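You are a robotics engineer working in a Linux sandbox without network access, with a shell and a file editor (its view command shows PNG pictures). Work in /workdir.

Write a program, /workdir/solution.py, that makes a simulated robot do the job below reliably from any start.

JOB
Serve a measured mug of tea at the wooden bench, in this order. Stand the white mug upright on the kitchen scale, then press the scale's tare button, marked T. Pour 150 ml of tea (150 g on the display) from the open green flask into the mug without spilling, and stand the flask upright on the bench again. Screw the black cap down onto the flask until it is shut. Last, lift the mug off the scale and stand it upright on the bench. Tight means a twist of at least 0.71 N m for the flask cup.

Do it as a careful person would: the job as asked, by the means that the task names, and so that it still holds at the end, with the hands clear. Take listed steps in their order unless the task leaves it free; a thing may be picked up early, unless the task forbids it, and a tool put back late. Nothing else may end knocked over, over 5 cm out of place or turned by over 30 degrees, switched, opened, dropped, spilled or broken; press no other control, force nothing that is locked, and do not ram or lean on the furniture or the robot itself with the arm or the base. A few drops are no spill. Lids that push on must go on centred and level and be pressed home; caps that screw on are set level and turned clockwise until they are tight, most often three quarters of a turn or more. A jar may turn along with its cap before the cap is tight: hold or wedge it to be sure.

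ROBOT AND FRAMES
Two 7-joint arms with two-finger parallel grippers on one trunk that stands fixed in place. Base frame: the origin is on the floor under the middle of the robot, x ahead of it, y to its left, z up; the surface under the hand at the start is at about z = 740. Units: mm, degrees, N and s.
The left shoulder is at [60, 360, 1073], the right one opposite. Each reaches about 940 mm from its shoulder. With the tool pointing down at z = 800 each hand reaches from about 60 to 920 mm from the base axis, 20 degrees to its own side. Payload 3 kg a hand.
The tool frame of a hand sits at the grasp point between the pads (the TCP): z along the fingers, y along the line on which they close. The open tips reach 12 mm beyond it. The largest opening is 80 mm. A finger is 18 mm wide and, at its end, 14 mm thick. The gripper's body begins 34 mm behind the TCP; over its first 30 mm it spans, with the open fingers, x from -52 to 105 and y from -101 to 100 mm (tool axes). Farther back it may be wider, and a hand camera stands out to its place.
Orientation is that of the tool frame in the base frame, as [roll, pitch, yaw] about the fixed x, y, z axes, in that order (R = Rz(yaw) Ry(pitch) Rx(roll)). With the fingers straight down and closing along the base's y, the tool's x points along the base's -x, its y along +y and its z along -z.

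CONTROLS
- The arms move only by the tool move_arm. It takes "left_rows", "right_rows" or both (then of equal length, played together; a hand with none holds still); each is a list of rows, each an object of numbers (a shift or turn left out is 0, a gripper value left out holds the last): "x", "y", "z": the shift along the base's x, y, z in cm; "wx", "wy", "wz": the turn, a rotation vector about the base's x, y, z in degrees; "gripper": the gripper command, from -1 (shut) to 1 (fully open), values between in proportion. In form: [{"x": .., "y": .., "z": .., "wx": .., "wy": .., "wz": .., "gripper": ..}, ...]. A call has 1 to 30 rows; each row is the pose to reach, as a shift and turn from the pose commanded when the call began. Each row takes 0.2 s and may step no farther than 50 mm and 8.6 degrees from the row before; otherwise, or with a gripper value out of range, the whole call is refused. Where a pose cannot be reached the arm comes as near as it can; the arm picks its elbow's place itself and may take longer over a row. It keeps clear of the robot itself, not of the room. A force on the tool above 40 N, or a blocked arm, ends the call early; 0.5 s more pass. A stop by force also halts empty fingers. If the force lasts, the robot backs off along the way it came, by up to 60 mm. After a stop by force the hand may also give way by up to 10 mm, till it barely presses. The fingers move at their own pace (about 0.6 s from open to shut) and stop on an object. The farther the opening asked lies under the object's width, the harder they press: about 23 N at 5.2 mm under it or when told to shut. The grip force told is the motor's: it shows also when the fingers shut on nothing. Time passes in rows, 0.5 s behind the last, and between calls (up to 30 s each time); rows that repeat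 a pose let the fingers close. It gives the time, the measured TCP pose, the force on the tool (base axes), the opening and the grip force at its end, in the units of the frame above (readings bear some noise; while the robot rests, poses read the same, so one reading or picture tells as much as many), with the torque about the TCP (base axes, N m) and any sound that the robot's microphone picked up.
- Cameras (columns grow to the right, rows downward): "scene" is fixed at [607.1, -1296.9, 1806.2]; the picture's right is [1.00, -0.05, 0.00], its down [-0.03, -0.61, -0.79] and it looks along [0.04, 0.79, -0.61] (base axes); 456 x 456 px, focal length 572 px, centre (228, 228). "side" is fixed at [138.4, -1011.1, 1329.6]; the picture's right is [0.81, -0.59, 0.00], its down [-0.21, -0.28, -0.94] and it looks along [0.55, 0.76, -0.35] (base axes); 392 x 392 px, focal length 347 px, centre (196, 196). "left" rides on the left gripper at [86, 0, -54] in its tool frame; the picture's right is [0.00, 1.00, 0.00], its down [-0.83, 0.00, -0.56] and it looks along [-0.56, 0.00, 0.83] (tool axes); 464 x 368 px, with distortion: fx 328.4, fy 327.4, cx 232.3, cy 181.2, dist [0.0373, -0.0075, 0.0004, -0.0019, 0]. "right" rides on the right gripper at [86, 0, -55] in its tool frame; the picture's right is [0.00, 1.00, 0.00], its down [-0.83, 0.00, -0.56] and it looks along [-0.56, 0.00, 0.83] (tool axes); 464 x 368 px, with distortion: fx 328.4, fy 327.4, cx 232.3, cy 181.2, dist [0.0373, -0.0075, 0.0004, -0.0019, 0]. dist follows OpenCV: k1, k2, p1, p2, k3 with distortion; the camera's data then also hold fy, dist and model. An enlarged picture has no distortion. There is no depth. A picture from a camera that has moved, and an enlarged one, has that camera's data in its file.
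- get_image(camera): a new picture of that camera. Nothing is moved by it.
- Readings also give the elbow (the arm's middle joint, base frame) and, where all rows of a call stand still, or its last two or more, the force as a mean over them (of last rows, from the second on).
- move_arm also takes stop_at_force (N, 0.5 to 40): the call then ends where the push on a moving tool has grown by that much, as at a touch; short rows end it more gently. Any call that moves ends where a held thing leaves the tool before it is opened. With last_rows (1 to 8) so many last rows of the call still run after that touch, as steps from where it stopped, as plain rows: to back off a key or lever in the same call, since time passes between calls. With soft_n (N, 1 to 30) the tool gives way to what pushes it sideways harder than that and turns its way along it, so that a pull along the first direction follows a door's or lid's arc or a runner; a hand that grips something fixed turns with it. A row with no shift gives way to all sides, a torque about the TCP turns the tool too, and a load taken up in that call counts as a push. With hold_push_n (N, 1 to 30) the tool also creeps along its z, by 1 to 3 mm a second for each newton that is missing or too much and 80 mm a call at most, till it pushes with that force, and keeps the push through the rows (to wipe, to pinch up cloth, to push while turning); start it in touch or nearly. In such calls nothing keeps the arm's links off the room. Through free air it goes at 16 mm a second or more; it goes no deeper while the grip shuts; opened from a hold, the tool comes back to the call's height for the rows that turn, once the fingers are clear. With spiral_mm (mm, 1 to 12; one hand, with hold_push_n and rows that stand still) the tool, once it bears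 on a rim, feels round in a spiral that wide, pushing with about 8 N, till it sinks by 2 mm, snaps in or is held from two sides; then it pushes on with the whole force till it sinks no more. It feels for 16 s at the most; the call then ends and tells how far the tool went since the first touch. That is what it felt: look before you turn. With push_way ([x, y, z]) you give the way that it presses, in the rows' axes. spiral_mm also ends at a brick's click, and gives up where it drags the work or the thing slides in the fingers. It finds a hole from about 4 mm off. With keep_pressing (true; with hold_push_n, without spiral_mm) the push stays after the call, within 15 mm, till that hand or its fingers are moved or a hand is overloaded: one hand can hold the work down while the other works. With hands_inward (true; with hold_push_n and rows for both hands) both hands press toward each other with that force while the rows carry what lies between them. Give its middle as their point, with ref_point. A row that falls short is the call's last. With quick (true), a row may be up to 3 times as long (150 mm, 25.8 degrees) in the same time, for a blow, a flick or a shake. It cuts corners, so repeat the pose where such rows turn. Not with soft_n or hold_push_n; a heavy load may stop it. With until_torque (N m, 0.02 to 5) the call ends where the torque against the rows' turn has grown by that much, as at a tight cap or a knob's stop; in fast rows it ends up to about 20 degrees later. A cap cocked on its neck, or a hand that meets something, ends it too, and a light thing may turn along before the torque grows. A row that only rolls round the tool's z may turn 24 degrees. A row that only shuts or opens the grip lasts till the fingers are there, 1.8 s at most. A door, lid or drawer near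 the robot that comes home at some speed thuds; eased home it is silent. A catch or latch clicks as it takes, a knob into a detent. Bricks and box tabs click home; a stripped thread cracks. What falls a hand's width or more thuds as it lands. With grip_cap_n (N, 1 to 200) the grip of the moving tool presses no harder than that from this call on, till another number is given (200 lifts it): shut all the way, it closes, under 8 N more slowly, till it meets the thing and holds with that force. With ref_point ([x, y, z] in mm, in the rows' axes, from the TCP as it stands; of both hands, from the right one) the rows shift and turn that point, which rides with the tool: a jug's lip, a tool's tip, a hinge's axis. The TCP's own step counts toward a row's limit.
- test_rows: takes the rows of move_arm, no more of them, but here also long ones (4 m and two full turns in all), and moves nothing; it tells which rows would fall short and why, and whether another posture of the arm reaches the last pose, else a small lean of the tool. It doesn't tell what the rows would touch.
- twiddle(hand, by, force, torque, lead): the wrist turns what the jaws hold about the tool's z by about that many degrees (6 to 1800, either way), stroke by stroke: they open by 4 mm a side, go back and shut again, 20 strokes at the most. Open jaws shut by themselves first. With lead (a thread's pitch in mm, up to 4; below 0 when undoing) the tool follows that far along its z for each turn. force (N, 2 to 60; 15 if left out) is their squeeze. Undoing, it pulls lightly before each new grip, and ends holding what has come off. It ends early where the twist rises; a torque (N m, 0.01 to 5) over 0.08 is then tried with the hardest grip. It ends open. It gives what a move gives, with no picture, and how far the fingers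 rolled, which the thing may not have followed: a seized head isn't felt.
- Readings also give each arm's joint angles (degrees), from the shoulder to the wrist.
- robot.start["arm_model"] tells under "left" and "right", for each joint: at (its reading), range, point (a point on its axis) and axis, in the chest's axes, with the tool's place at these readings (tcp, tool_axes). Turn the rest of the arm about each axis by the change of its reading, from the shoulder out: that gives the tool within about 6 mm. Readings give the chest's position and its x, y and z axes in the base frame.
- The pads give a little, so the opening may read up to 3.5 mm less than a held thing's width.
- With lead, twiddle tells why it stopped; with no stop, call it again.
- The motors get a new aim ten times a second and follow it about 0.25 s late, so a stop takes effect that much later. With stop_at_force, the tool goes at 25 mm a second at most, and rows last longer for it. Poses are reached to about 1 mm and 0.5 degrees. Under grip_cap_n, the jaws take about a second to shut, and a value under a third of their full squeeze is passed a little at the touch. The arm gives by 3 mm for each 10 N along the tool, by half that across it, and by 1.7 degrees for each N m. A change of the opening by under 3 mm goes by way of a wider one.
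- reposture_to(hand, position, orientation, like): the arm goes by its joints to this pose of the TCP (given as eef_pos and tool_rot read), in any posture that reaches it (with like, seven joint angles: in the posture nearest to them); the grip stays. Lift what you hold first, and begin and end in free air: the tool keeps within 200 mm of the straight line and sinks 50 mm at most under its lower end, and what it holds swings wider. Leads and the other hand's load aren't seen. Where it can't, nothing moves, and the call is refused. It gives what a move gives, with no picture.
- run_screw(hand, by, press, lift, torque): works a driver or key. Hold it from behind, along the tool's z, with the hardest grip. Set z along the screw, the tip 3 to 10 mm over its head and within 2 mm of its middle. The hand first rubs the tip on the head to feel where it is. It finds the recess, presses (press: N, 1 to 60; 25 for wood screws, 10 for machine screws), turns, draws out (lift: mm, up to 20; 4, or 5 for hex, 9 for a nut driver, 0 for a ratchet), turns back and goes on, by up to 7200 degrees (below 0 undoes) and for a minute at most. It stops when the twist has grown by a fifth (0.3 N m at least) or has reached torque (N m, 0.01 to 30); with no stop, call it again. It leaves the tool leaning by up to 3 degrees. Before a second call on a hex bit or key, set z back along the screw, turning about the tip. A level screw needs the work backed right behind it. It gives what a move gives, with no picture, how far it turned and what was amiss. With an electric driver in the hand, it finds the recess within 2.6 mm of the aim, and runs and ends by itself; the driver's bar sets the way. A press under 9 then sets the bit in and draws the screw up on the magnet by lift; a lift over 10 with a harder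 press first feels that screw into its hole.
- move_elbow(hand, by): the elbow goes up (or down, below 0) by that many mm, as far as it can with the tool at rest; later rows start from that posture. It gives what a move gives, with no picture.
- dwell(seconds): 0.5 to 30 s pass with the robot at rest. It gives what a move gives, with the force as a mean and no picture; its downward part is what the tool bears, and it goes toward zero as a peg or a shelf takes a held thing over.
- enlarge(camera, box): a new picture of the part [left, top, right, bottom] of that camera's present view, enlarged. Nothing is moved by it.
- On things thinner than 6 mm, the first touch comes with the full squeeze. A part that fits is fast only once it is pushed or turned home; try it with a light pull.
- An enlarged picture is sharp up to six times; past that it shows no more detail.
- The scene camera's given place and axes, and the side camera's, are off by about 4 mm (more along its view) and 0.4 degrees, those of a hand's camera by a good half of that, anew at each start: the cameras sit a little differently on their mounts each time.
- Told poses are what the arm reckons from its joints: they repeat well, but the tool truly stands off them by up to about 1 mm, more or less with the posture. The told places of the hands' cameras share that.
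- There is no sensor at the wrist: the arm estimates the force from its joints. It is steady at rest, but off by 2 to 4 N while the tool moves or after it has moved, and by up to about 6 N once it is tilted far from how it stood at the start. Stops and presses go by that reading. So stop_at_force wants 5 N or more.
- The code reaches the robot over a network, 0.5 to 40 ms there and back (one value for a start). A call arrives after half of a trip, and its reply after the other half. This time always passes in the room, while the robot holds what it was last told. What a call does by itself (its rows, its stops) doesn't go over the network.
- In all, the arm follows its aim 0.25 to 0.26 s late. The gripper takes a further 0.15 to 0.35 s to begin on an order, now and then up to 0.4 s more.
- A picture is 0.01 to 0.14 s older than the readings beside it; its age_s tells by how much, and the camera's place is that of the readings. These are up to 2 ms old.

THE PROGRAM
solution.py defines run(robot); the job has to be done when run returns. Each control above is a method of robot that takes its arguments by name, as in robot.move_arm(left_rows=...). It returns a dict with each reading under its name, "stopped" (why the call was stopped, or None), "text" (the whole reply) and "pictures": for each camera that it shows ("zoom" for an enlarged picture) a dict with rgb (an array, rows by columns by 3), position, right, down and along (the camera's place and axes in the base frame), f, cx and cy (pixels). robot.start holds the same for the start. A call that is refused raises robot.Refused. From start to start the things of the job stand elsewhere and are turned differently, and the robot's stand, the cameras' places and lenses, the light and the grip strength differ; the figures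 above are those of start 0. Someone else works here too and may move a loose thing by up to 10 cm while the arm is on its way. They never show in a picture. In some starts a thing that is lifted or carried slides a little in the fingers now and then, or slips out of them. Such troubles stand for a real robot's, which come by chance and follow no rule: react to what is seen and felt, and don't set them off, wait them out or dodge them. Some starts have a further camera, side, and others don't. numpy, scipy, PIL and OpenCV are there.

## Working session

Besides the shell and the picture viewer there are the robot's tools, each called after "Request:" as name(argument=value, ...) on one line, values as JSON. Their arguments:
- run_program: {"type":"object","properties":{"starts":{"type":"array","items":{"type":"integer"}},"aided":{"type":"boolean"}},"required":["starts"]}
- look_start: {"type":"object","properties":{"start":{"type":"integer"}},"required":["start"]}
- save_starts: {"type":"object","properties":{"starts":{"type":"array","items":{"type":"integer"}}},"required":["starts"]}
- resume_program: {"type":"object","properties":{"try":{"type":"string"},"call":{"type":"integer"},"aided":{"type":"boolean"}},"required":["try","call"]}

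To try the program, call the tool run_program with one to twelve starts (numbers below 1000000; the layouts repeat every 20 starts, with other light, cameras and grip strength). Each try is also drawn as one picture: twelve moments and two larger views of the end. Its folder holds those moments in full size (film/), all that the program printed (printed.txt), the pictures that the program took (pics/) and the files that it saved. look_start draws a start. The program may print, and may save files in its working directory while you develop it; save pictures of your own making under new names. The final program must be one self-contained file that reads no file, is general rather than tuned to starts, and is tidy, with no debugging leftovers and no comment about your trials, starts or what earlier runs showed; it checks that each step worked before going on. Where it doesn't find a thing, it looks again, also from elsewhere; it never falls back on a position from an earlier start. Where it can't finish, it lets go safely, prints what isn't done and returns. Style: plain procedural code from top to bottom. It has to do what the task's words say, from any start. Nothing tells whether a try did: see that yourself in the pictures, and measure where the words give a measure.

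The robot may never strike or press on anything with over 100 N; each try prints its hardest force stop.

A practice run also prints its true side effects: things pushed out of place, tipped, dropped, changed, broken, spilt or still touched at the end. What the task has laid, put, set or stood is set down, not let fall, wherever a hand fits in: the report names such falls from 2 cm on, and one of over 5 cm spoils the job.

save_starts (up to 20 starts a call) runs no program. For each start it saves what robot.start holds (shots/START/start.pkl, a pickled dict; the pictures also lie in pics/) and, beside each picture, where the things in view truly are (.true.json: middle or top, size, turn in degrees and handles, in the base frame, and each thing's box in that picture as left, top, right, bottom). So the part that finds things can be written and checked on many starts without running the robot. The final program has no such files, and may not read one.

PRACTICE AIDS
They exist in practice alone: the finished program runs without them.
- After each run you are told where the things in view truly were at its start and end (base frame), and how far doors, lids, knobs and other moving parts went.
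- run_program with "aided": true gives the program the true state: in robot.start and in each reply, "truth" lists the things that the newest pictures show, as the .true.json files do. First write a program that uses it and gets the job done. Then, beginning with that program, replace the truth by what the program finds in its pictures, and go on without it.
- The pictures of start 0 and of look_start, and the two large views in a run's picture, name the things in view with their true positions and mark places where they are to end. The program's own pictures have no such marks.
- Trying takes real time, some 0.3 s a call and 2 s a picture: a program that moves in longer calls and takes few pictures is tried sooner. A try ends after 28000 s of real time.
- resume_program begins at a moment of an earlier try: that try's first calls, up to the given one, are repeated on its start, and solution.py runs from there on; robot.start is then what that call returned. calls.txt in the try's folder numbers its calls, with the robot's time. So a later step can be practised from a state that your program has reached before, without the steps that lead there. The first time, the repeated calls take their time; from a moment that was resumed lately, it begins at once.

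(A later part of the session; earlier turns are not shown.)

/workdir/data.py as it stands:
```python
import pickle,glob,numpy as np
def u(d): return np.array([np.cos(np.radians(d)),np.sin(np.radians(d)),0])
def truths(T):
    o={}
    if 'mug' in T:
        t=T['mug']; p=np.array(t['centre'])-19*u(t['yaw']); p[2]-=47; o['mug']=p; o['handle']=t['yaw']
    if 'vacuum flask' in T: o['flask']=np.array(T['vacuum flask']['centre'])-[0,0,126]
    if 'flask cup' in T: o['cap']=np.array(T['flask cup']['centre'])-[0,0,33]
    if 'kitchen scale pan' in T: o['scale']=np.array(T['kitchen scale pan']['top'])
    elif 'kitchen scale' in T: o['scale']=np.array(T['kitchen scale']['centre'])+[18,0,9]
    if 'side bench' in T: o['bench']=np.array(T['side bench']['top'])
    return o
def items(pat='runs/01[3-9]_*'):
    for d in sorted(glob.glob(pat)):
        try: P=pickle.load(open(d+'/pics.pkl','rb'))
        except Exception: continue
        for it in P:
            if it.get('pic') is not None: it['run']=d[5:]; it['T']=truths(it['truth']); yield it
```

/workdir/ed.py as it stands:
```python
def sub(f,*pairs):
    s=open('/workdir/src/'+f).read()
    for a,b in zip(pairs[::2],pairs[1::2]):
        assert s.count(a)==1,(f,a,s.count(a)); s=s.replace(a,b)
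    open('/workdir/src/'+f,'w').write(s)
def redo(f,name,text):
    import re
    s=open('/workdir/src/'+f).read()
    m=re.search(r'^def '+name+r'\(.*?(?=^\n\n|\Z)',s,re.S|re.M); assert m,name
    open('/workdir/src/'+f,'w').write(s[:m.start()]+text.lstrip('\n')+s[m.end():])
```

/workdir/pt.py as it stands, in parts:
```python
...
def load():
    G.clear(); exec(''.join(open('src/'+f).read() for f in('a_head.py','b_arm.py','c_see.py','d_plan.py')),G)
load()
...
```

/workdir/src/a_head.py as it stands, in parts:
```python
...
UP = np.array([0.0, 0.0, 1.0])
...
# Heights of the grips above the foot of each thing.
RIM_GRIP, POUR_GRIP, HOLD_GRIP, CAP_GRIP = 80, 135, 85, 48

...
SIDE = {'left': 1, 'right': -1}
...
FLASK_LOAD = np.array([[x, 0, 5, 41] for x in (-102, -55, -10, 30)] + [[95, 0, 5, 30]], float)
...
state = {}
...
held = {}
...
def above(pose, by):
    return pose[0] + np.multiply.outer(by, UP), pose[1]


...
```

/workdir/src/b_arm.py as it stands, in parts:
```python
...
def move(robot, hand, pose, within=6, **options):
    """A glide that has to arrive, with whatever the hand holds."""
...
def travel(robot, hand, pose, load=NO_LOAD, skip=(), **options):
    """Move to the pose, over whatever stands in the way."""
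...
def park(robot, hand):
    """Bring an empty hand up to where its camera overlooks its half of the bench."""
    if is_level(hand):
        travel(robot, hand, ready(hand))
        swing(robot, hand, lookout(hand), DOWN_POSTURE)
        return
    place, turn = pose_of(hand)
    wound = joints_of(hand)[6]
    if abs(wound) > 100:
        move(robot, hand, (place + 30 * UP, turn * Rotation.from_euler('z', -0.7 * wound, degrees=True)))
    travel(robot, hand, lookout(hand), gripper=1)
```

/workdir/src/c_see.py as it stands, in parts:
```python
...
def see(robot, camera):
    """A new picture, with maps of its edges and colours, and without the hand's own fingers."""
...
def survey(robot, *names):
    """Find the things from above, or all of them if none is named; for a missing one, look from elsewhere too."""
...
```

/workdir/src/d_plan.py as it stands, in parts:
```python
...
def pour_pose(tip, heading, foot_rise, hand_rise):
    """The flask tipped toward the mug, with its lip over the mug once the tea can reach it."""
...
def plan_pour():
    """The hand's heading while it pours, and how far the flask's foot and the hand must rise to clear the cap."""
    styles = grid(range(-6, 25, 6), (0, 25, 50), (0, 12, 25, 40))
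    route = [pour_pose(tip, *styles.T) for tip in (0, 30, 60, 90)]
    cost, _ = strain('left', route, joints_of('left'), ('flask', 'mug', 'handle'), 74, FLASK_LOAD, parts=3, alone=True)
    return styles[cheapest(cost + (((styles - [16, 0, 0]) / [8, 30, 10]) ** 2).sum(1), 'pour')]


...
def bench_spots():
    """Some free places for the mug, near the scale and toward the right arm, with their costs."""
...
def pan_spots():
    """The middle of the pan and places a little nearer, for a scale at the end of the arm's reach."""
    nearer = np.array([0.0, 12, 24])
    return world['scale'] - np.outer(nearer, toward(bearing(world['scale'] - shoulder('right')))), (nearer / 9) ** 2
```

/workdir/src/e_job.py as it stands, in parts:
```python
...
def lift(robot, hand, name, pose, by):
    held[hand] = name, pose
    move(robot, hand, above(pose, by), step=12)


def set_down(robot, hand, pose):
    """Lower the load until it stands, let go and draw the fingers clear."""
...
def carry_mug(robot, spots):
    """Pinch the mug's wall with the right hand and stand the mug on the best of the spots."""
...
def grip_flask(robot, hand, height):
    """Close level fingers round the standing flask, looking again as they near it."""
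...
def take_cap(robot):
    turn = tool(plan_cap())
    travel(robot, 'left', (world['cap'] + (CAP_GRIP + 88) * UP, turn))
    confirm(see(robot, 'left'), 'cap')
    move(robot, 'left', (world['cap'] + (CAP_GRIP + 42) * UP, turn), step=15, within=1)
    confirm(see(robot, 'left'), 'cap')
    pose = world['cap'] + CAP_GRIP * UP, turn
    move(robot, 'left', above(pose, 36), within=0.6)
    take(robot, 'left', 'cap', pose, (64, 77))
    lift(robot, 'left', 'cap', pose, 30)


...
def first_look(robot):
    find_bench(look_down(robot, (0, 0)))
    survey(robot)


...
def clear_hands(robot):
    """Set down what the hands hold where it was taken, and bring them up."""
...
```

```bash
cd /workdir; f(){ echo "== $1"; grep -av "   read" runs/015_start$1/log.txt | awk -v a=$2 -v b=$3 '$1+0>=a&&$1+0<=b{p=1} $1+0>b{p=0} p' | sed 's/the force on the tool changed.*/force/; s/ q=[^ ]*//' | cut -c1-190; }; f 34 158 178; f 40 7 36; f 40 203 216; f 41 160 176; f 41 198 262
```

```text
== 34
158 123s pour/steady_reading r p=427,-203,1010 F=0,1,1 w=79.6
160 124s pour/steady_reading r p=427,-203,1010 F=-0,1,1 w=79.6
PRINT POURED 154 83.72403406938108
162 127s pour l p=589,19,901 F=1,-3,-5 w=73.3 IN=-12,0,4 tilt=50
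163 129s pour l p=585,35,923 F=1,-4,-5 w=73.3 IN=-12,0,4 tilt=24
164 131s pour l p=582,41,920 F=0,-3,-4 w=73.3 IN=-12,1,4 tilt=1
165 pic left pour
166 132s pour/steady_reading r p=427,-203,1010 F=0,2,1 w=79.6
168 133s pour/steady_reading r p=427,-203,1010 F=0,2,1 w=79.6
170 135s pour/park/travel/move r p=564,-260,1227 F=0,2,-0 w=79.6
171 138s pour/stand_flask/travel/move l p=535,78,919 F=2,-3,-4 w=73.3 IN=-12,1,4 tilt=1
172 140s pour/stand_flask/set_down l p=536,78,880 F=1,-4,-4 w=73.3 IN=-12,0,4 tilt=1 [stopped: stopped in row 12 (left hand): force
173 142s pour/stand_flask/set_down l p=535,78,879 F=0,-4,-4 w=73.3 IN=-12,0,4 tilt=0 [stopped: stopped in row 2 (left hand): force
174 143s pour/stand_flask/set_down/let_go/grip l p=535,78,879 F=1,-4,2 w=80.0 IN=-13,3,3 tilt=0
175 144s pour/stand_flask/set_down/let_go l p=460,51,880 F=1,-3,1 w=80.0
   JUMP flask [539.  76. 866.] -> [526.  69. 866.] yaw 89.0 tilt 0
176 pic left pour/stand_flask
   MEASURE flask s=0.34 [525.2  68.7 740. ] e=[-0.8 -0.3  0. ]
PRINT While trying to pour the tea: the flask has moved by 19 mm.
177 146s clear_hands/let_go/grip l p=459,51,880 F=0,-4,2 w=80.0
178 148s clear_hands/let_go l p=384,24,880 F=2,-3,2 w=80.0
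== 40
7 13s mug_on_scale/carry_mug/travel r p=537,-216,1065 F=0,-3,-1 w=79.9
8 15s mug_on_scale/carry_mug/travel/move r p=537,-216,904 F=-0,-3,0 w=79.9
9 pic right mug_on_scale/carry_mug
   MEASURE mug s=0.71 [ 533. -261.  740.] e=[-0.9  2.6 -1. ]
   HANDLE 205 true -147.0 s=0.75
10 17s mug_on_scale/carry_mug/move r p=543,-224,863 F=1,-0,-0 w=35.6
   JUMP mug [ 518. -274.  788.] -> [ 521. -357.  787.] yaw -145.0 tilt 0
11 pic right mug_on_scale/carry_mug
   MEASURE mug failed s=0.26
PRINT While trying to stand the mug on the scale: the mug is not to be seen where it should be.
12 18s clear_hands/let_go/grip r p=543,-224,863 F=1,-1,1 w=35.6
13 20s clear_hands/let_go r p=531,-217,942 F=-0,-1,0 w=35.6
14 21s clear_hands/park/travel/move l p=565,200,1226 F=0,1,1 w=79.9
15 22s clear_hands/park/travel r p=530,-217,1062 F=-1,-2,-0 w=79.9
16 24s clear_hands/park/travel/move r p=565,-260,1226 F=0,-1,-1 w=79.9
17 pic left survey/look_down
18 pic right survey/look_down
   FIND flask s=0.55 [779. 236. 740.] e=2
   FIND scale s=0.92 [797.  -4. 758.] e=2
   FIND mug s=0.77 [ 533. -340.  740.] e=7
   HANDLE 215 true -145.0 s=0.65
   FIND cap s=0.58 [617. 302. 740.] e=nan
19 34s mug_on_scale/carry_mug/travel r p=565,-259,1065 F=1,-2,1 w=79.9
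20 35s mug_on_scale/carry_mug/travel/move r p=530,-301,905 F=0,-1,2 w=79.9
21 pic right mug_on_scale/carry_mug
   MEASURE mug s=0.69 [ 535.6 -346.   740. ] e=[-1.   0.1  0. ]
   HANDLE 220 true -145.0 s=0.61
22 37s mug_on_scale/carry_mug/move r p=539,-309,862 F=-0,-2,0 w=36.0
23 pic right mug_on_scale/carry_mug
   MEASURE mug s=0.66 [ 535.3 -346.1  740. ] e=[-1.2  0.   0. ]
24 39s mug_on_scale/carry_mug/move r p=539,-308,857 F=1,-2,2 w=36.0
25 41s mug_on_scale/carry_mug/take r p=546,-310,822 F=0,-2,-1 w=36.0
26 42s mug_on_scale/carry_mug/take/grip r p=547,-311,822 F=3,-3,0 w=4.6
27 44s mug_on_scale/carry_mug/lift/move r p=545,-310,864 F=1,-2,-4 w=4.6 IN=15,-50,35 tilt=4
28 49s mug_on_scale/carry_mug/move r p=766,16,865 F=-1,-2,-1 w=4.3 IN=12,-50,37 tilt=8
29 50s mug_on_scale/carry_mug/set_down r p=765,16,846 F=-0,-2,-1 w=4.3 IN=13,-50,36 tilt=8 [stopped: stopped in row 6 (right hand): force
30 52s mug_on_scale/carry_mug/set_down r p=765,17,846 F=2,-3,-1 w=4.3 IN=12,-50,37 tilt=8 [stopped: stopped in row 3 (right hand): force
31 53s mug_on_scale/carry_mug/set_down/let_go/grip r p=765,17,846 F=0,-3,1 w=36.3 IN=4,-47,41 tilt=0
32 55s mug_on_scale/carry_mug/set_down/let_go r p=757,5,924 F=-1,-4,1 w=36.3
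33 56s mug_on_scale/carry_mug/grip r p=758,5,924 F=0,-3,-0 w=79.9
34 pic right mug_on_scale/carry_mug
   MEASURE mug s=0.69 [800.5  11.1 758. ] e=[ 0.3 -0.   0. ]
35 59s mug_on_scale/watch_display/travel/move r p=590,-106,1011 F=1,-2,1 w=79.9
36 pic right mug_on_scale/watch_display
   MEASURE scale s=0.77 [798.2  -1.3 758. ] e=[0.2 0.7 0. ]
   MEASURE mug s=0.72 [802.5  12.3 758. ] e=[2.4 1.3 0. ]
== 40
203 193s close_flask/take_cap/move l p=619,300,824 F=-0,0,1 w=79.9
204 195s close_flask/take_cap/take l p=619,300,789 F=-0,-1,4 w=79.9
205 197s close_flask/take_cap/take/grip l p=619,300,789 F=-1,-0,3 w=72.9
206 199s close_flask/take_cap/lift/move l p=619,300,818 F=-0,0,-0 w=71.6 IN=-1,0,35 tilt=0
207 201s close_flask/screw_on/travel l p=620,300,971 F=-0,0,2 w=0.0 IN=-1,0,198 tilt=0 [stopped: stopped in row 9 (left hand): the held thing left the tool; the commanded pose is now the mea
PRINT While trying to screw the cap on: the left hand was stopped: stopped in row 9 (left hand): the held thing left the tool; the commanded pose is now the measured one.
208 203s clear_hands/let_go/grip l p=620,300,970 F=-0,1,2 w=79.9 IN=0,0,197 tilt=0
209 205s clear_hands/let_go l p=619,300,1050 F=-1,0,0 w=79.9
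210 206s clear_hands/let_go/grip r p=535,118,825 F=0,-4,-1 w=79.9
211 208s clear_hands/let_go r p=456,111,826 F=1,-2,0 w=79.9
212 210s clear_hands/park/travel/move l p=565,200,1226 F=0,1,1 w=79.9
213 212s clear_hands/park/travel r p=455,112,1025 F=-1,-2,-1 w=79.9
214 214s clear_hands/park/travel/move r p=640,-231,1150 F=-1,-2,-2 w=79.9
215 218s clear_hands/park/swing r p=565,-260,1226 F=1,-2,1 w=79.9
216 pic left survey/look_down
== 41
160 pic left pour
161 128s pour/steady_reading r p=706,-153,1010 F=-1,1,-0 w=79.9
163 129s pour/steady_reading r p=706,-153,1010 F=-0,1,-0 w=79.9
165 132s pour/park/travel/move r p=566,-259,1227 F=-0,1,1 w=79.9
166 136s pour/stand_flask/travel/move l p=595,99,921 F=-2,-1,-0 w=71.8 IN=-16,0,9 tilt=0
167 139s pour/stand_flask/set_down l p=596,99,882 F=-3,-0,-1 w=71.8 IN=-15,1,8 tilt=0 [stopped: stopped in row 12 (left hand): force
168 140s pour/stand_flask/set_down l p=596,99,882 F=-2,-1,-1 w=71.8 IN=-15,1,9 tilt=0 [stopped: stopped in row 2 (left hand): force
169 141s pour/stand_flask/set_down/let_go/grip l p=596,99,882 F=-3,-1,4 w=79.9 IN=-16,0,9 tilt=0
170 143s pour/stand_flask/set_down/let_go l p=516,87,882 F=-2,-2,3 w=79.9
171 pic left pour/stand_flask
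   MEASURE flask s=0.43 [603.5 101.6 740. ] e=[-0.5  1.6  0. ]
172 145s pour/stand_flask/park/travel l p=516,87,1002 F=-0,-2,2 w=79.9
173 147s pour/stand_flask/park/travel/move l p=641,230,1150 F=-2,-1,3 w=79.9
174 150s pour/stand_flask/park/swing l p=565,200,1226 F=-3,0,2 w=79.9
175 pic left close_flask/survey/look_down
176 pic right close_flask/survey/look_down
   FIND flask s=0.50 [607.  99. 740.] e=3
   FIND cap s=0.58 [667. 303. 740.] e=4
== 41
198 179s close_flask/take_cap/move l p=669,300,824 F=-2,-0,2 w=79.9
199 181s close_flask/take_cap/take l p=670,300,788 F=-3,0,2 w=79.9
200 182s close_flask/take_cap/take/grip l p=670,300,788 F=-3,0,1 w=72.9
201 184s close_flask/take_cap/lift/move l p=669,300,818 F=-2,-0,1 w=72.9 IN=-0,0,15 tilt=0
202 186s close_flask/screw_on/travel l p=669,301,1015 F=-2,-0,2 w=0.0 IN=-3,217,241 tilt=180 [stopped: stopped in row 11 (left hand): the held thing left the tool; the commanded pose is now 
PRINT While trying to screw the cap on: the left hand was stopped: stopped in row 11 (left hand): the held thing left the tool; the commanded pose is now the measured one.
203 188s clear_hands/let_go/grip l p=669,301,1013 F=-2,1,1 w=79.9 IN=-4,217,239 tilt=180
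204 190s clear_hands/let_go l p=670,301,1093 F=-2,-0,1 w=79.9
205 191s clear_hands/let_go/grip r p=598,100,825 F=3,2,-3 w=79.9
206 193s clear_hands/let_go r p=518,100,825 F=0,0,-4 w=79.9
207 195s clear_hands/park/travel/move l p=565,200,1226 F=-2,0,2 w=79.9
208 197s clear_hands/park/travel r p=518,100,1025 F=1,1,-2 w=79.9
209 200s clear_hands/park/travel/move r p=641,-230,1151 F=-0,2,-2 w=79.9
210 203s clear_hands/park/swing r p=566,-260,1226 F=-1,-0,1 w=79.9
211 pic left survey/look_down
212 pic right survey/look_down
   FIND flask s=0.47 [607.  99. 740.] e=4
   FIND scale s=0.87 [913. -51. 758.] e=1
   FIND mug s=0.56 [895. -63. 758.] e=7
213 209s survey/look_down l p=475,340,1226 F=-2,-2,1 w=79.9
214 210s survey/look_down r p=475,-120,1227 F=-0,0,-0 w=79.9
215 pic left survey/look_down
216 pic right survey/look_down
   FIND mug s=0.67 [901. -57. 758.] e=2
   FIND cap s=0.70 [691. 519. 740.] e=3
217 215s close_flask/survey/look_down l p=565,201,1226 F=-2,-0,1 w=79.9
218 217s close_flask/survey/look_down r p=565,-261,1226 F=1,2,-1 w=79.9
219 pic left close_flask/survey/look_down
220 pic right close_flask/survey/look_down
   FIND flask s=0.48 [607.  99. 740.] e=4
   FIND cap s=0.68 [691. 519. 740.] e=3
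221 222s close_flask/grip_flask/swing r p=640,-230,1150 F=0,-1,-2 w=79.9
222 225s close_flask/grip_flask/travel r p=502,99,945 F=1,1,-2 w=79.9
223 226s close_flask/grip_flask/travel/move r p=502,99,825 F=2,2,-2 w=79.9
224 pic right close_flask/grip_flask
   MEASURE flask s=0.58 [603.9 101.3 740. ] e=[-0.1  0.3  0. ]
225 228s close_flask/grip_flask/move r p=544,102,825 F=1,3,-4 w=79.9
226 pic right close_flask/grip_flask
   MEASURE flask s=0.59 [603.2 101.  740. ] e=[-0.8 -0.   0. ]
227 229s close_flask/grip_flask/move r p=553,101,825 F=1,1,-4 w=79.9
228 231s close_flask/grip_flask/take r p=598,101,825 F=-0,0,-1 w=79.9
229 233s close_flask/grip_flask/take/grip r p=598,101,825 F=0,2,-2 w=74.4
230 235s close_flask/travel/move l p=603,100,1067 F=-1,-1,1 w=79.9
231 pic left close_flask
   MEASURE neck s=0.52 [603.1 101.6 740. ] e=[-0.9  0.6  0. ]
232 237s close_flask/take_cap/travel l p=604,100,1076 F=-1,0,0 w=79.9
233 241s close_flask/take_cap/travel/move l p=691,518,876 F=-1,0,2 w=79.9
234 pic left close_flask/take_cap
   MEASURE cap s=0.52 [697.9 517.  740. ] e=[6.9 1.  0. ]
235 242s close_flask/take_cap/move l p=698,518,830 F=-1,-1,3 w=79.9
236 243s close_flask/take_cap/move l p=698,517,830 F=-2,-0,2 w=79.9
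237 pic left close_flask/take_cap
   MEASURE cap s=0.46 [697.2 517.  740. ] e=[6.2 1.  0. ]
238 244s close_flask/take_cap/move l p=698,517,824 F=-1,1,2 w=79.9
239 245s close_flask/take_cap/move l p=697,517,824 F=-1,0,2 w=79.9
240 247s close_flask/take_cap/take l p=697,517,787 F=-2,-1,2 w=79.9
241 249s close_flask/take_cap/take/grip l p=697,517,787 F=-2,-0,2 w=72.9
242 251s close_flask/take_cap/lift/move l p=697,517,818 F=-2,-0,1 w=71.4 IN=7,-0,39 tilt=180
243 256s close_flask/screw_on/travel l p=603,102,1098 F=-0,0,1 w=71.0 IN=8,0,40 tilt=180
244 257s close_flask/screw_on/travel/move l p=604,101,1066 F=-2,1,9 w=71.0 IN=9,-0,40 tilt=180
245 258s close_flask/screw_on/travel/move l p=604,102,1066 F=-3,0,19 w=71.0 IN=9,-0,40 tilt=180
246 259s close_flask/screw_on/travel/move l p=604,101,1066 F=-1,1,28 w=71.0 IN=9,-0,40 tilt=180
247 pic left close_flask/screw_on
   MEASURE cap s=0.40 [599.9 103.2 998.1] e=[ 3.9 -1.8  5.1]
248 260s close_flask/screw_on/move l p=606,100,1066 F=-4,3,22 w=71.0 IN=8,0,40 tilt=180
249 260s close_flask/screw_on/move l p=607,100,1066 F=-4,3,18 w=71.0 IN=8,0,40 tilt=179
250 261s close_flask/screw_on/move l p=607,100,1066 F=-4,2,15 w=71.0 IN=8,-0,40 tilt=179
251 262s close_flask/screw_on l p=608,100,1066 F=-2,-1,1 w=71.0 IN=8,-0,40 tilt=180 [stopped: stopped in row 3 (left hand): force
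252 279s close_flask/screw_on l p=609,104,1066 F=-3,-0,10 w=71.0 IN=8,-0,40 tilt=180 [the left tool went since the first touch: [2.6, 4.3, 0.0]]
253 281s close_flask/screw_on l p=610,104,1066 F=-3,0,9 w=71.0 IN=8,-1,40 tilt=180
PRINT While trying to screw the cap on: the cap does not go over the neck.
254 283s clear_hands l p=610,105,1131 F=-2,1,0 w=71.0 IN=7,0,41 tilt=179
255 289s clear_hands/travel/move l p=688,473,866 F=-1,1,0 w=0.0 IN=-33,-76,93 tilt=180 [stopped: stopped in row 28 (left hand): the held thing left the tool; the commanded pose is now the me
PRINT While trying to screw the cap on: the left hand was stopped: stopped in row 28 (left hand): the held thing left the tool; the commanded pose is now the measured one.
256 290s clear_hands/let_go/grip l p=688,472,867 F=-2,0,2 w=79.9 IN=-33,-74,94 tilt=180
257 292s clear_hands/let_go l p=687,472,947 F=0,1,1 w=79.9
258 294s clear_hands/let_go/grip r p=598,101,825 F=1,1,-2 w=79.9
259 295s clear_hands/let_go r p=519,101,825 F=1,1,-5 w=79.9
260 298s clear_hands/park/travel/move l p=565,201,1227 F=-1,0,0 w=79.9
261 300s clear_hands/park/travel r p=518,101,1025 F=1,1,-2 w=79.9
262 304s clear_hands/park/travel/move r p=640,-229,1149 F=-0,1,-3 w=79.9
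```

View /workdir/runs/015_start41/film.png

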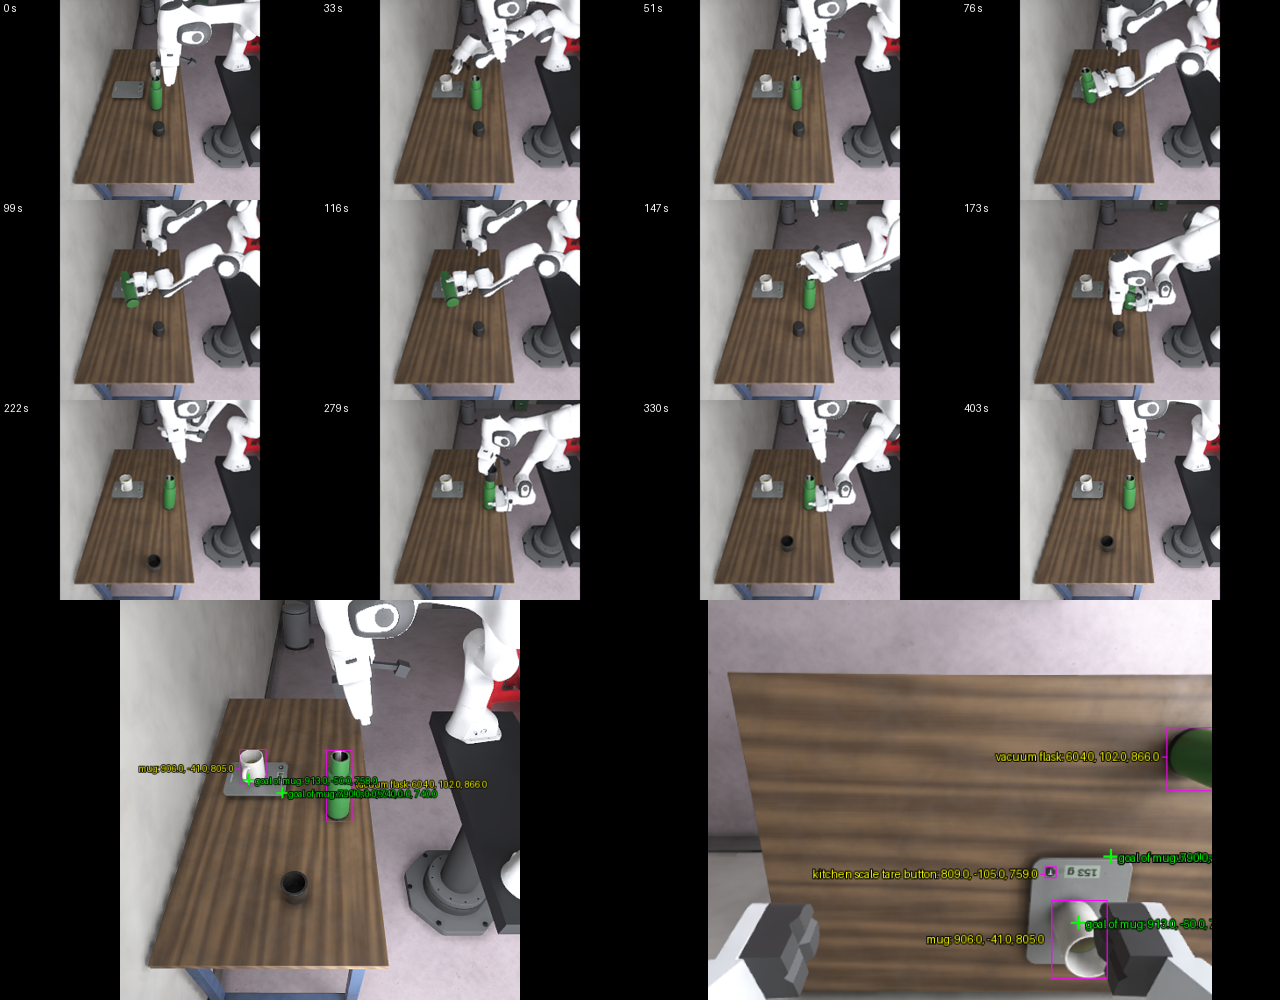

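```bash
cd /workdir
grep -a "^202 \|^207 " runs/015_start41/log.txt runs/015_start40/log.txt | cut -c1-420; sed -n 198,206p runs/015_start41/calls.txt | cut -c1-200; python - <<'P'
from data import *
from PIL import Image
ims=[]
for s,ns in((36,(61,65,58,59)),(41,(160,)),(34,(165,)),(37,None)):
    for it in items('runs/015_start%d'%s):
        if it['kind']=='get_image' and (it['n'] in ns if ns else it['where'] in('pour','pour/watch_display')): ims.append(it['pic']['rgb']); print(s,it['n'],it['cam'],it['where'])
while len(ims)%3: ims.append(ims[0]*0)
Image.fromarray(np.vstack([np.hstack(ims[i:i+3]) for i in range(0,len(ims),3)])).save('pics/m.png')
P
```

```text
runs/015_start41/log.txt:202 186s close_flask/screw_on/travel l p=669,301,1015 F=-2,-0,2 w=0.0 q=4,14,2,108,-0,58,1 IN=-3,217,241 tilt=180 [stopped: stopped in row 11 (left hand): the held thing left the tool; the commanded pose is now the measured one] [heard: thud] [stopped in row 11 (left hand): the held thing left the tool; the commanded pose is now the measured one]
runs/015_start41/log.txt:207 195s clear_hands/park/travel/move l p=565,200,1226 F=-2,0,2 w=79.9 q=9,6,7,86,4,103,16
runs/015_start40/log.txt:202 192s close_flask/take_cap/move l p=620,301,823 F=-0,-0,2 w=79.9 q=8,26,-2,124,2,30,-2
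runs/015_start40/log.txt:207 201s close_flask/screw_on/travel l p=620,300,971 F=-0,0,2 w=0.0 q=8,9,-2,122,1,48,-1 IN=-1,0,198 tilt=0 [stopped: stopped in row 9 (left hand): the held thing left the tool; the commanded pose is now the measured one] [stopped in row 9 (left hand): the held thing left the tool; the commanded pose is now the measured one]
198 178.7 s move_arm
199 180.8 s move_arm
200 182.4 s move_arm
201 183.5 s move_arm
202 186.3 s move_arm
203 188.2 s move_arm
204 189.9 s move_arm
205 191.3 s move_arm
206 193.0 s move_arm
36 59 right pour/watch_display
36 61 left pour
36 65 left pour
41 160 left pour
34 165 left pour
37 55 right pour/watch_display
37 57 left pour
37 61 left pour
37 163 left pour
```

View /workdir/pics/m.png

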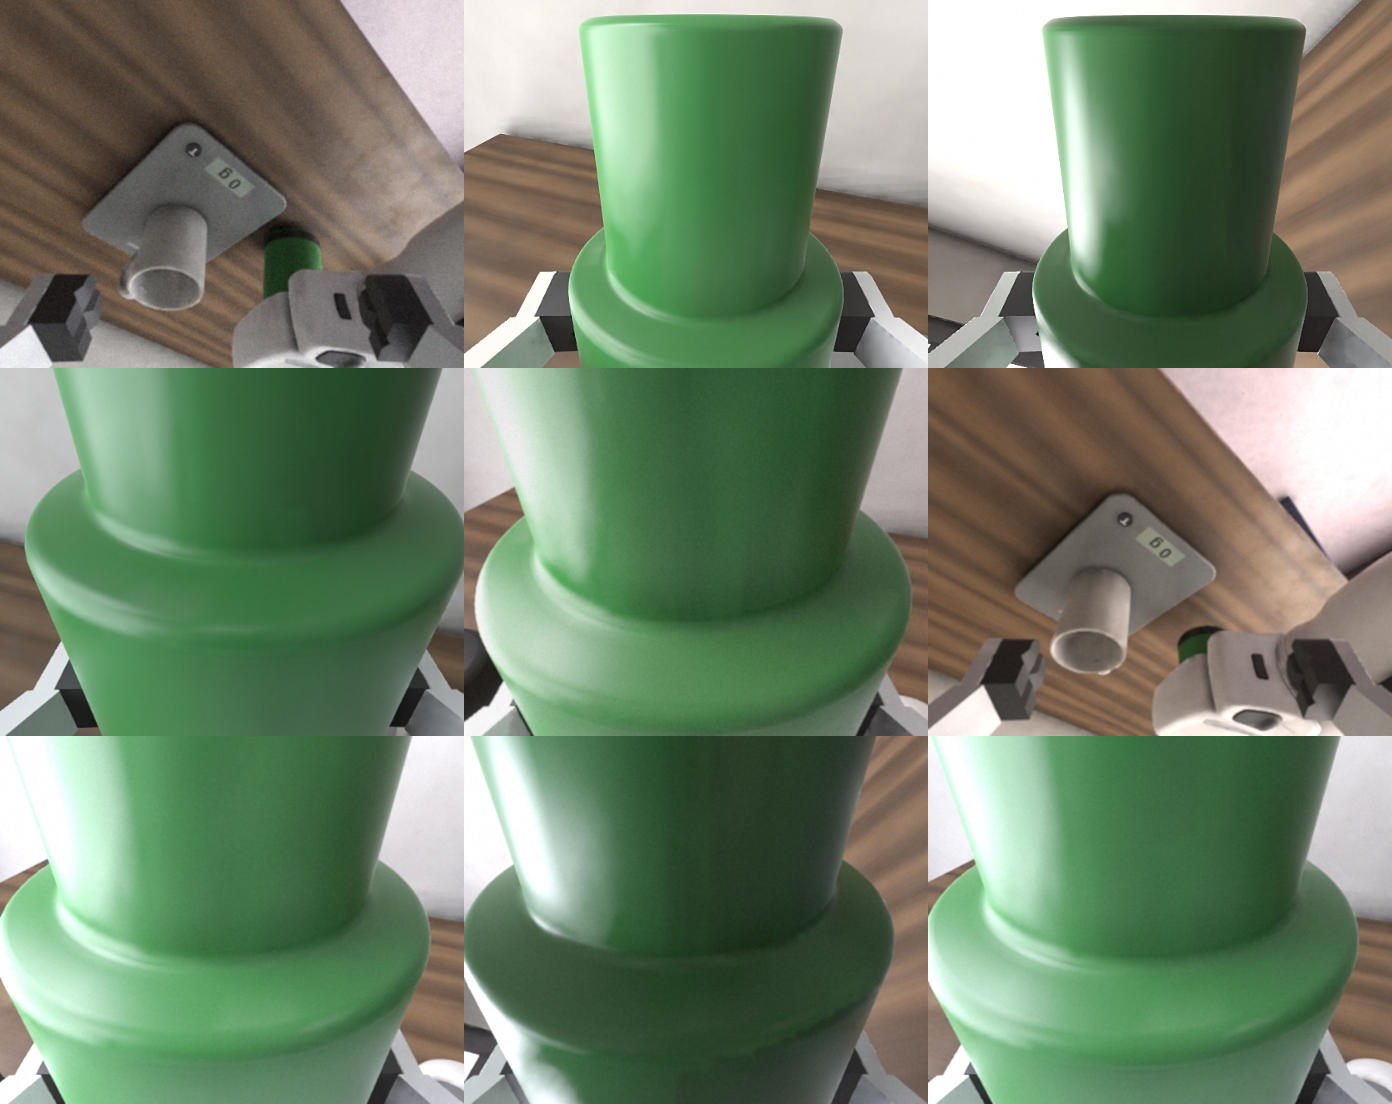

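```bash
cd /workdir; mkdir -p tests; cat > tests/carry.py <<'P'

def run(robot):
    state.update(robot.start)
    first_look(robot)
    def safely(f):
        try: f()
        except (Trouble, robot.Refused) as t:
            print('While', f.__name__, t)
            try: clear_hands(robot); survey(robot)
            except (Trouble, robot.Refused) as t: print('While clearing', t)
    def mug():
        carry_mug(robot, pan_spots()); carry_mug(robot, bench_spots()); carry_mug(robot, pan_spots()); park(robot, 'right')
    def flask():
        pose = grip_flask(robot, 'left', POUR_GRIP); see(robot, 'left'); see(robot, 'right')
        lift(robot, 'left', 'flask', pose, 45); see(robot, 'left')
        style = plan_pour()
        for k in range(2):
            travel(robot, 'left', pour_pose(0, *style), FLASK_LOAD, ('flask',), step=18, turn=3)
            for angle in (20, 40, 60): move(robot, 'left', pour_pose(angle, *style), step=15, turn=4)
            see(robot, 'left')
            for angle in list(np.arange(60, 72, 1.)) + [50, 25, 0]: move(robot, 'left', pour_pose(angle, *style), step=15, turn=4)
            see(robot, 'left')
            travel(robot, 'left', above(pose, 45), FLASK_LOAD, ('flask',), step=18, turn=3)
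        set_down(robot, 'left', pose); park(robot, 'left')
    def cap():
        for k in range(2):
            take_cap(robot); pose = held['left'][1]; see(robot, 'left')
            for h, dy in ((150, 0), (300, 0), (300, -100), (300, 0), (150, 0), (30, 0)):
                move(robot, 'left', (pose[0] + [0, dy, h], pose[1]), step=22)
            see(robot, 'left'); set_down(robot, 'left', pose)
    for f in (mug, flask, cap): safely(f)
P
cat > build.sh <<'P'
cd /workdir
S="src/a_head.py src/b_arm.py src/c_see.py src/d_plan.py src/e_job.py"
case $1 in
 test) cat $S tests/$2.py src/z_dbg.py > solution.py;;
 dbg) cat $S src/z_dbg.py > solution.py;;
 *) cat $S > solution.py;;
esac
python -m py_compile solution.py && wc -l solution.py
P
python - <<'P'
from ed import *
sub('b_arm.py',"from_euler('z', -0.7 * wound","from_euler('z', 0.7 * wound")
sub('a_head.py',"CAP_GRIP = 80, 135, 85, 48","CAP_GRIP = 80, 135, 85, 39")
sub('e_job.py',"(CAP_GRIP + 88) * UP","136 * UP","(CAP_GRIP + 42) * UP","90 * UP","move(robot, 'left', above(pose, 36), within=0.6)","move(robot, 'left', above(pose, 45), within=0.6)")
P
python - <<'P'
import pickle,numpy as np
S=pickle.load(open('shots/0/start.pkl','rb')); m=S['arm_model']
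for h in m: print(h,m[h]['axis'][6],m[h]['tool_axes'][2],m[h]['range'][6])
P
sh build.sh test carry
```

```text
left [-0.0008, 0.0001, 1.0] [0.0008, -0.0001, -1.0] [-209.0, 119.0]
right [-0.0001, -0.0002, -1.0] [-0.0001, -0.0002, -1.0] [-209.0, 119.0]
1168 solution.py
```

```bash
cd /workdir; grep -n "wound" src/b_arm.py; grep -n "CAP_GRIP" src/*.py | cut -c1-160; ls tests; python - <<'P'
from ed import *
sub('b_arm.py',"from_euler('z', 0.7 * wound","from_euler('z', 0.7 * SIDE[hand] * wound")
P
sh build.sh test carry
```

```text
186:    wound = joints_of(hand)[6]
187:    if abs(wound) > 100:
188:        move(robot, hand, (place + 30 * UP, turn * Rotation.from_euler('z', 0.7 * wound, degrees=True)))
src/a_head.py:33:RIM_GRIP, POUR_GRIP, HOLD_GRIP, CAP_GRIP = 80, 135, 85, 39
src/d_plan.py:115:    pose = world['cap'] + CAP_GRIP * UP + 0 * toward(heading), tool(heading)
src/e_job.py:134:    pose = world['cap'] + CAP_GRIP * UP, turn
src/e_job.py:143:    travel(robot, 'left', (foot + (CAP_GRIP + 70) * UP, turn), CAP_LOAD, ('cap',), step=22, within=1)
src/e_job.py:145:    near = place + turn.apply(grid(range(-12, 13, 2), [0], range(CAP_GRIP - 6, CAP_GRIP + 19, 2)))
src/e_job.py:250:        take(robot, 'left', 'cap', (world['cap'] + CAP_GRIP * UP, turn), (64, 77))
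carry.py
1168 solution.py
```

Request:
run_program(starts=[36,40,41,34,43,44,45,46,47,48], aided=true)

```text
start 36: the program ran to its end; ended at 190 s after 134 calls; force stops 0; side effects: none; picture: runs/016_start36/film.png
truly, at the start (base frame, mm): mug middle [736.0, -316.0, 787.0], turned -61.0 degrees; kitchen scale pan top [686.0, 0.0, 758.0], turned -90.0 degrees; kitchen scale tare button middle [582.0, -55.0, 759.0], slid to -0.0 (shut 0.0, open 2.0); vacuum flask middle [466.0, 37.0, 866.0], turned 100.0 degrees; side bench top [690.0, 50.0, 740.0], turned 90.0 degrees; flask cup middle [570.0, 350.0, 773.0], turned 90.0 degrees
truly, at the end (base frame, mm): mug middle [696.0, 4.0, 805.0], turned 5.0 degrees; kitchen scale pan top [686.0, 0.0, 758.0], turned -90.0 degrees; kitchen scale tare button middle [582.0, -55.0, 759.0], slid to -0.0 (shut 0.0, open 2.0); vacuum flask middle [465.0, 38.0, 866.0], turned 102.0 degrees; side bench top [690.0, 50.0, 740.0], turned 90.0 degrees
truly, parts that move: kitchen scale tare button slides from 0 (shut) to 2 (open) mm: -0 at the start, -0 to -0 on the way, -0 at the end
While cap the left hand was stopped: stopped in row 6 (left hand): the held thing left the tool; the commanded pose is now the measured one

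start 40: the program ran to its end; ended at 214 s after 156 calls; force stops 0; side effects: none; picture: runs/016_start40/film.png
truly, at the start (base frame, mm): mug middle [518.0, -269.0, 787.0], turned -147.0 degrees; kitchen scale pan top [798.0, -2.0, 758.0], turned -90.0 degrees; kitchen scale tare button middle [694.0, -57.0, 759.0], slid to -0.0 (shut 0.0, open 2.0); vacuum flask middle [779.0, 238.0, 866.0], turned 141.0 degrees; side bench top [740.0, 0.0, 740.0], turned 90.0 degrees
truly, at the end (base frame, mm): mug middle [801.0, -19.0, 805.0], turned -70.0 degrees; kitchen scale pan top [798.0, -2.0, 758.0], turned -90.0 degrees; kitchen scale tare button middle [694.0, -57.0, 759.0], slid to -0.0 (shut 0.0, open 2.0); vacuum flask middle [779.0, 236.0, 866.0], turned 141.0 degrees; side bench top [740.0, 0.0, 740.0], turned 90.0 degrees; flask cup middle [620.0, 299.0, 773.0], turned 89.0 degrees; kitchen scale middle [780.0, -2.0, 749.0], turned -90.0 degrees
truly, parts that move: kitchen scale tare button slides from 0 (shut) to 2 (open) mm: -0 at the start, -0 to -0 on the way, -0 at the end

start 41: the program ran to its end; ended at 196 s after 139 calls; force stops 0; side effects: none; picture: runs/016_start41/film.png
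truly, at the start (base frame, mm): mug middle [697.0, -223.0, 787.0], turned 100.0 degrees; kitchen scale pan top [913.0, -50.0, 758.0], turned -90.0 degrees; kitchen scale tare button middle [809.0, -105.0, 759.0], slid to -0.0 (shut 0.0, open 2.0); vacuum flask middle [688.0, 105.0, 866.0], turned 50.0 degrees; side bench top [790.0, 0.0, 740.0], turned 90.0 degrees; flask cup middle [670.0, 300.0, 773.0], turned 90.0 degrees
truly, at the end (base frame, mm): mug middle [910.0, -43.0, 805.0], turned 58.0 degrees; kitchen scale pan top [913.0, -50.0, 758.0], turned -90.0 degrees; kitchen scale tare button middle [809.0, -105.0, 759.0], slid to -0.0 (shut 0.0, open 2.0); vacuum flask middle [689.0, 104.0, 866.0], turned 47.0 degrees; side bench top [790.0, 0.0, 740.0], turned 90.0 degrees
truly, parts that move: kitchen scale tare button slides from 0 (shut) to 2 (open) mm: -0 at the start, -0 to -0 on the way, -0 at the end
While cap the left hand was stopped: stopped in row 6 (left hand): the held thing left the tool; the commanded pose is now the measured one

start 34: the program ran to its end; ended at 202 s after 129 calls; force stops 0; side effects: mug tipped; picture: runs/016_start34/film.png
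truly, at the start (base frame, mm): mug middle [513.0, -402.0, 787.0], turned 33.0 degrees; kitchen scale pan top [636.0, -100.0, 758.0], turned -90.0 degrees; kitchen scale tare button middle [532.0, -155.0, 759.0], slid to -0.0 (shut 0.0, open 2.0); vacuum flask middle [489.0, 259.0, 866.0], turned 133.0 degrees; side bench top [740.0, -50.0, 740.0], turned 90.0 degrees; flask cup middle [620.0, 250.0, 773.0], turned 90.0 degrees
truly, at the end (base frame, mm): mug middle [660.0, -103.0, 789.0], turned 103.0 degrees; kitchen scale pan top [636.0, -100.0, 758.0], turned -90.0 degrees; kitchen scale tare button middle [532.0, -155.0, 759.0], slid to -0.0 (shut 0.0, open 2.0); vacuum flask middle [488.0, 258.0, 866.0], turned 135.0 degrees; side bench top [740.0, -50.0, 740.0], turned 90.0 degrees
truly, parts that move: kitchen scale tare button slides from 0 (shut) to 2 (open) mm: -0 at the start, -0 to -0 on the way, -0 at the end
While mug the mug is not to be seen where it should be
While clearing the mug cannot be found
While cap no room or reach to take the cap
While clearing the mug cannot be found

start 43: the program ran to its end; ended at 191 s after 136 calls; force stops 0; side effects: none; picture: runs/016_start43/film.png
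truly, at the start (base frame, mm): mug middle [793.0, -385.0, 787.0], turned -132.0 degrees; kitchen scale pan top [904.0, -100.0, 758.0], turned -90.0 degrees; kitchen scale tare button middle [800.0, -155.0, 759.0], slid to -0.0 (shut 0.0, open 2.0); vacuum flask middle [689.0, -26.0, 866.0], turned -163.0 degrees; side bench top [790.0, -50.0, 740.0], turned 90.0 degrees; flask cup middle [670.0, 250.0, 773.0], turned 90.0 degrees
truly, at the end (base frame, mm): mug middle [904.0, -110.0, 805.0], turned -68.0 degrees; kitchen scale pan top [904.0, -100.0, 758.0], turned -90.0 degrees; kitchen scale tare button middle [800.0, -155.0, 759.0], slid to -0.0 (shut 0.0, open 2.0); vacuum flask middle [690.0, -26.0, 866.0], turned -163.0 degrees; side bench top [790.0, -50.0, 740.0], turned 90.0 degrees; flask cup middle [671.0, 250.0, 773.0], turned 90.0 degrees; kitchen scale middle [886.0, -100.0, 749.0], turned -90.0 degrees
truly, parts that move: kitchen scale tare button slides from 0 (shut) to 2 (open) mm: -0 at the start, -0 to -0 on the way, -0 at the end
While mug the mug is not to be seen where it should be

start 44: the program ran to its end; ended at 210 s after 151 calls; force stops 0; side effects: none; picture: runs/016_start44/film.png
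truly, at the start (base frame, mm): mug middle [632.0, -248.0, 787.0], turned -167.0 degrees; kitchen scale pan top [848.0, -104.0, 758.0], turned -90.0 degrees; kitchen scale tare button middle [744.0, -159.0, 759.0], slid to -0.0 (shut 0.0, open 2.0); vacuum flask middle [910.0, 166.0, 866.0], turned -107.0 degrees; side bench top [790.0, 0.0, 740.0], turned 90.0 degrees; flask cup middle [670.0, 300.0, 773.0], turned 90.0 degrees
truly, at the end (base frame, mm): mug middle [832.0, -96.0, 805.0], turned 139.0 degrees; kitchen scale pan top [848.0, -104.0, 758.0], turned -90.0 degrees; kitchen scale tare button middle [744.0, -159.0, 759.0], slid to -0.0 (shut 0.0, open 2.0); vacuum flask middle [909.0, 166.0, 866.0], turned -107.0 degrees; side bench top [790.0, 0.0, 740.0], turned 90.0 degrees; flask cup middle [672.0, 300.0, 773.0], turned 90.0 degrees; kitchen scale middle [830.0, -104.0, 749.0], turned -90.0 degrees
truly, parts that move: kitchen scale tare button slides from 0 (shut) to 2 (open) mm: -0 at the start, -0 to -0 on the way, -0 at the end

start 45: the program ran to its end; ended at 178 s after 123 calls; force stops 0; side effects: none; picture: runs/016_start45/film.png
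truly, at the start (base frame, mm): mug middle [535.0, -341.0, 787.0], turned 52.0 degrees; kitchen scale pan top [798.0, -165.0, 758.0], turned -90.0 degrees; kitchen scale tare button middle [694.0, -220.0, 759.0], slid to -0.0 (shut 0.0, open 2.0); vacuum flask middle [507.0, 217.0, 866.0], turned 15.0 degrees; side bench top [740.0, -50.0, 740.0], turned 90.0 degrees; flask cup middle [620.0, 250.0, 773.0], turned 90.0 degrees
truly, at the end (base frame, mm): mug middle [809.0, -156.0, 805.0], turned 49.0 degrees; kitchen scale pan top [798.0, -165.0, 758.0], turned -90.0 degrees; kitchen scale tare button middle [694.0, -220.0, 759.0], slid to -0.0 (shut 0.0, open 2.0); vacuum flask middle [506.0, 218.0, 866.0], turned 11.0 degrees; side bench top [740.0, -50.0, 740.0], turned 90.0 degrees
truly, parts that move: kitchen scale tare button slides from 0 (shut) to 2 (open) mm: -0 at the start, -0 to -0 on the way, -0 at the end
While cap no room or reach to take the cap

start 46: the program ran to its end; ended at 214 s after 157 calls; force stops 1, the hardest at 40 N; side effects: none; picture: runs/016_start46/film.png
truly, at the start (base frame, mm): mug middle [514.0, -222.0, 787.0], turned -127.0 degrees; kitchen scale pan top [739.0, -150.0, 758.0], turned -90.0 degrees; kitchen scale tare button middle [635.0, -205.0, 759.0], slid to -0.0 (shut 0.0, open 2.0); vacuum flask middle [688.0, 50.0, 866.0], turned -159.0 degrees; side bench top [540.0, -100.0, 740.0], turned 90.0 degrees; flask cup middle [420.0, 200.0, 773.0], turned 90.0 degrees
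truly, at the end (base frame, mm): mug middle [746.0, -164.0, 805.0], turned -60.0 degrees; kitchen scale pan top [739.0, -150.0, 758.0], turned -90.0 degrees; kitchen scale tare button middle [635.0, -205.0, 759.0], slid to -0.0 (shut 0.0, open 2.0); vacuum flask middle [688.0, 50.0, 866.0], turned -159.0 degrees; side bench top [540.0, -100.0, 740.0], turned 90.0 degrees; flask cup middle [421.0, 200.0, 773.0], turned 90.0 degrees
truly, parts that move: kitchen scale tare button slides from 0 (shut) to 2 (open) mm: -0 at the start, -0 to -0 on the way, -0 at the end

start 47: the program ran to its end; ended at 186 s after 138 calls; force stops 0; side effects: none; picture: runs/016_start47/film.png
truly, at the start (base frame, mm): mug middle [513.0, -250.0, 787.0], turned 135.0 degrees; kitchen scale pan top [667.0, 0.0, 758.0], turned -90.0 degrees; kitchen scale tare button middle [563.0, -55.0, 759.0], slid to -0.0 (shut 0.0, open 2.0); vacuum flask middle [574.0, 157.0, 866.0], turned -19.0 degrees; side bench top [740.0, 50.0, 740.0], turned 90.0 degrees; flask cup middle [620.0, 350.0, 773.0], turned 90.0 degrees
truly, at the end (base frame, mm): mug middle [659.0, 15.0, 805.0], turned 131.0 degrees; kitchen scale pan top [667.0, 0.0, 758.0], turned -90.0 degrees; kitchen scale tare button middle [563.0, -55.0, 759.0], slid to -0.0 (shut 0.0, open 2.0); vacuum flask middle [567.0, 149.0, 866.0], turned -32.0 degrees; side bench top [740.0, 50.0, 740.0], turned 90.0 degrees
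truly, parts that move: kitchen scale tare button slides from 0 (shut) to 2 (open) mm: -0 at the start, -0 to -0 on the way, -0 at the end
While cap the left hand was stopped: stopped in row 6 (left hand): the held thing left the tool; the commanded pose is now the measured one

start 48: the program ran to its end; ended at 206 s after 153 calls; force stops 0; side effects: none; picture: runs/016_start48/film.png
truly, at the start (base frame, mm): mug middle [636.0, -486.0, 787.0], turned -74.0 degrees; kitchen scale pan top [798.0, -107.0, 758.0], turned -90.0 degrees; kitchen scale tare button middle [694.0, -162.0, 759.0], slid to -0.0 (shut 0.0, open 2.0); vacuum flask middle [794.0, 78.0, 866.0], turned -103.0 degrees; side bench top [740.0, 0.0, 740.0], turned 90.0 degrees; flask cup middle [620.0, 300.0, 773.0], turned 90.0 degrees
truly, at the end (base frame, mm): mug middle [814.0, -106.0, 805.0], turned -12.0 degrees; kitchen scale pan top [798.0, -107.0, 758.0], turned -90.0 degrees; kitchen scale tare button middle [694.0, -162.0, 759.0], slid to -0.0 (shut 0.0, open 2.0); vacuum flask middle [795.0, 78.0, 866.0], turned -103.0 degrees; side bench top [740.0, 0.0, 740.0], turned 90.0 degrees; flask cup middle [619.0, 300.0, 773.0], turned 91.0 degrees
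truly, parts that move: kitchen scale tare button slides from 0 (shut) to 2 (open) mm: -0 at the start, -0 to -0 on the way, -0 at the end
```

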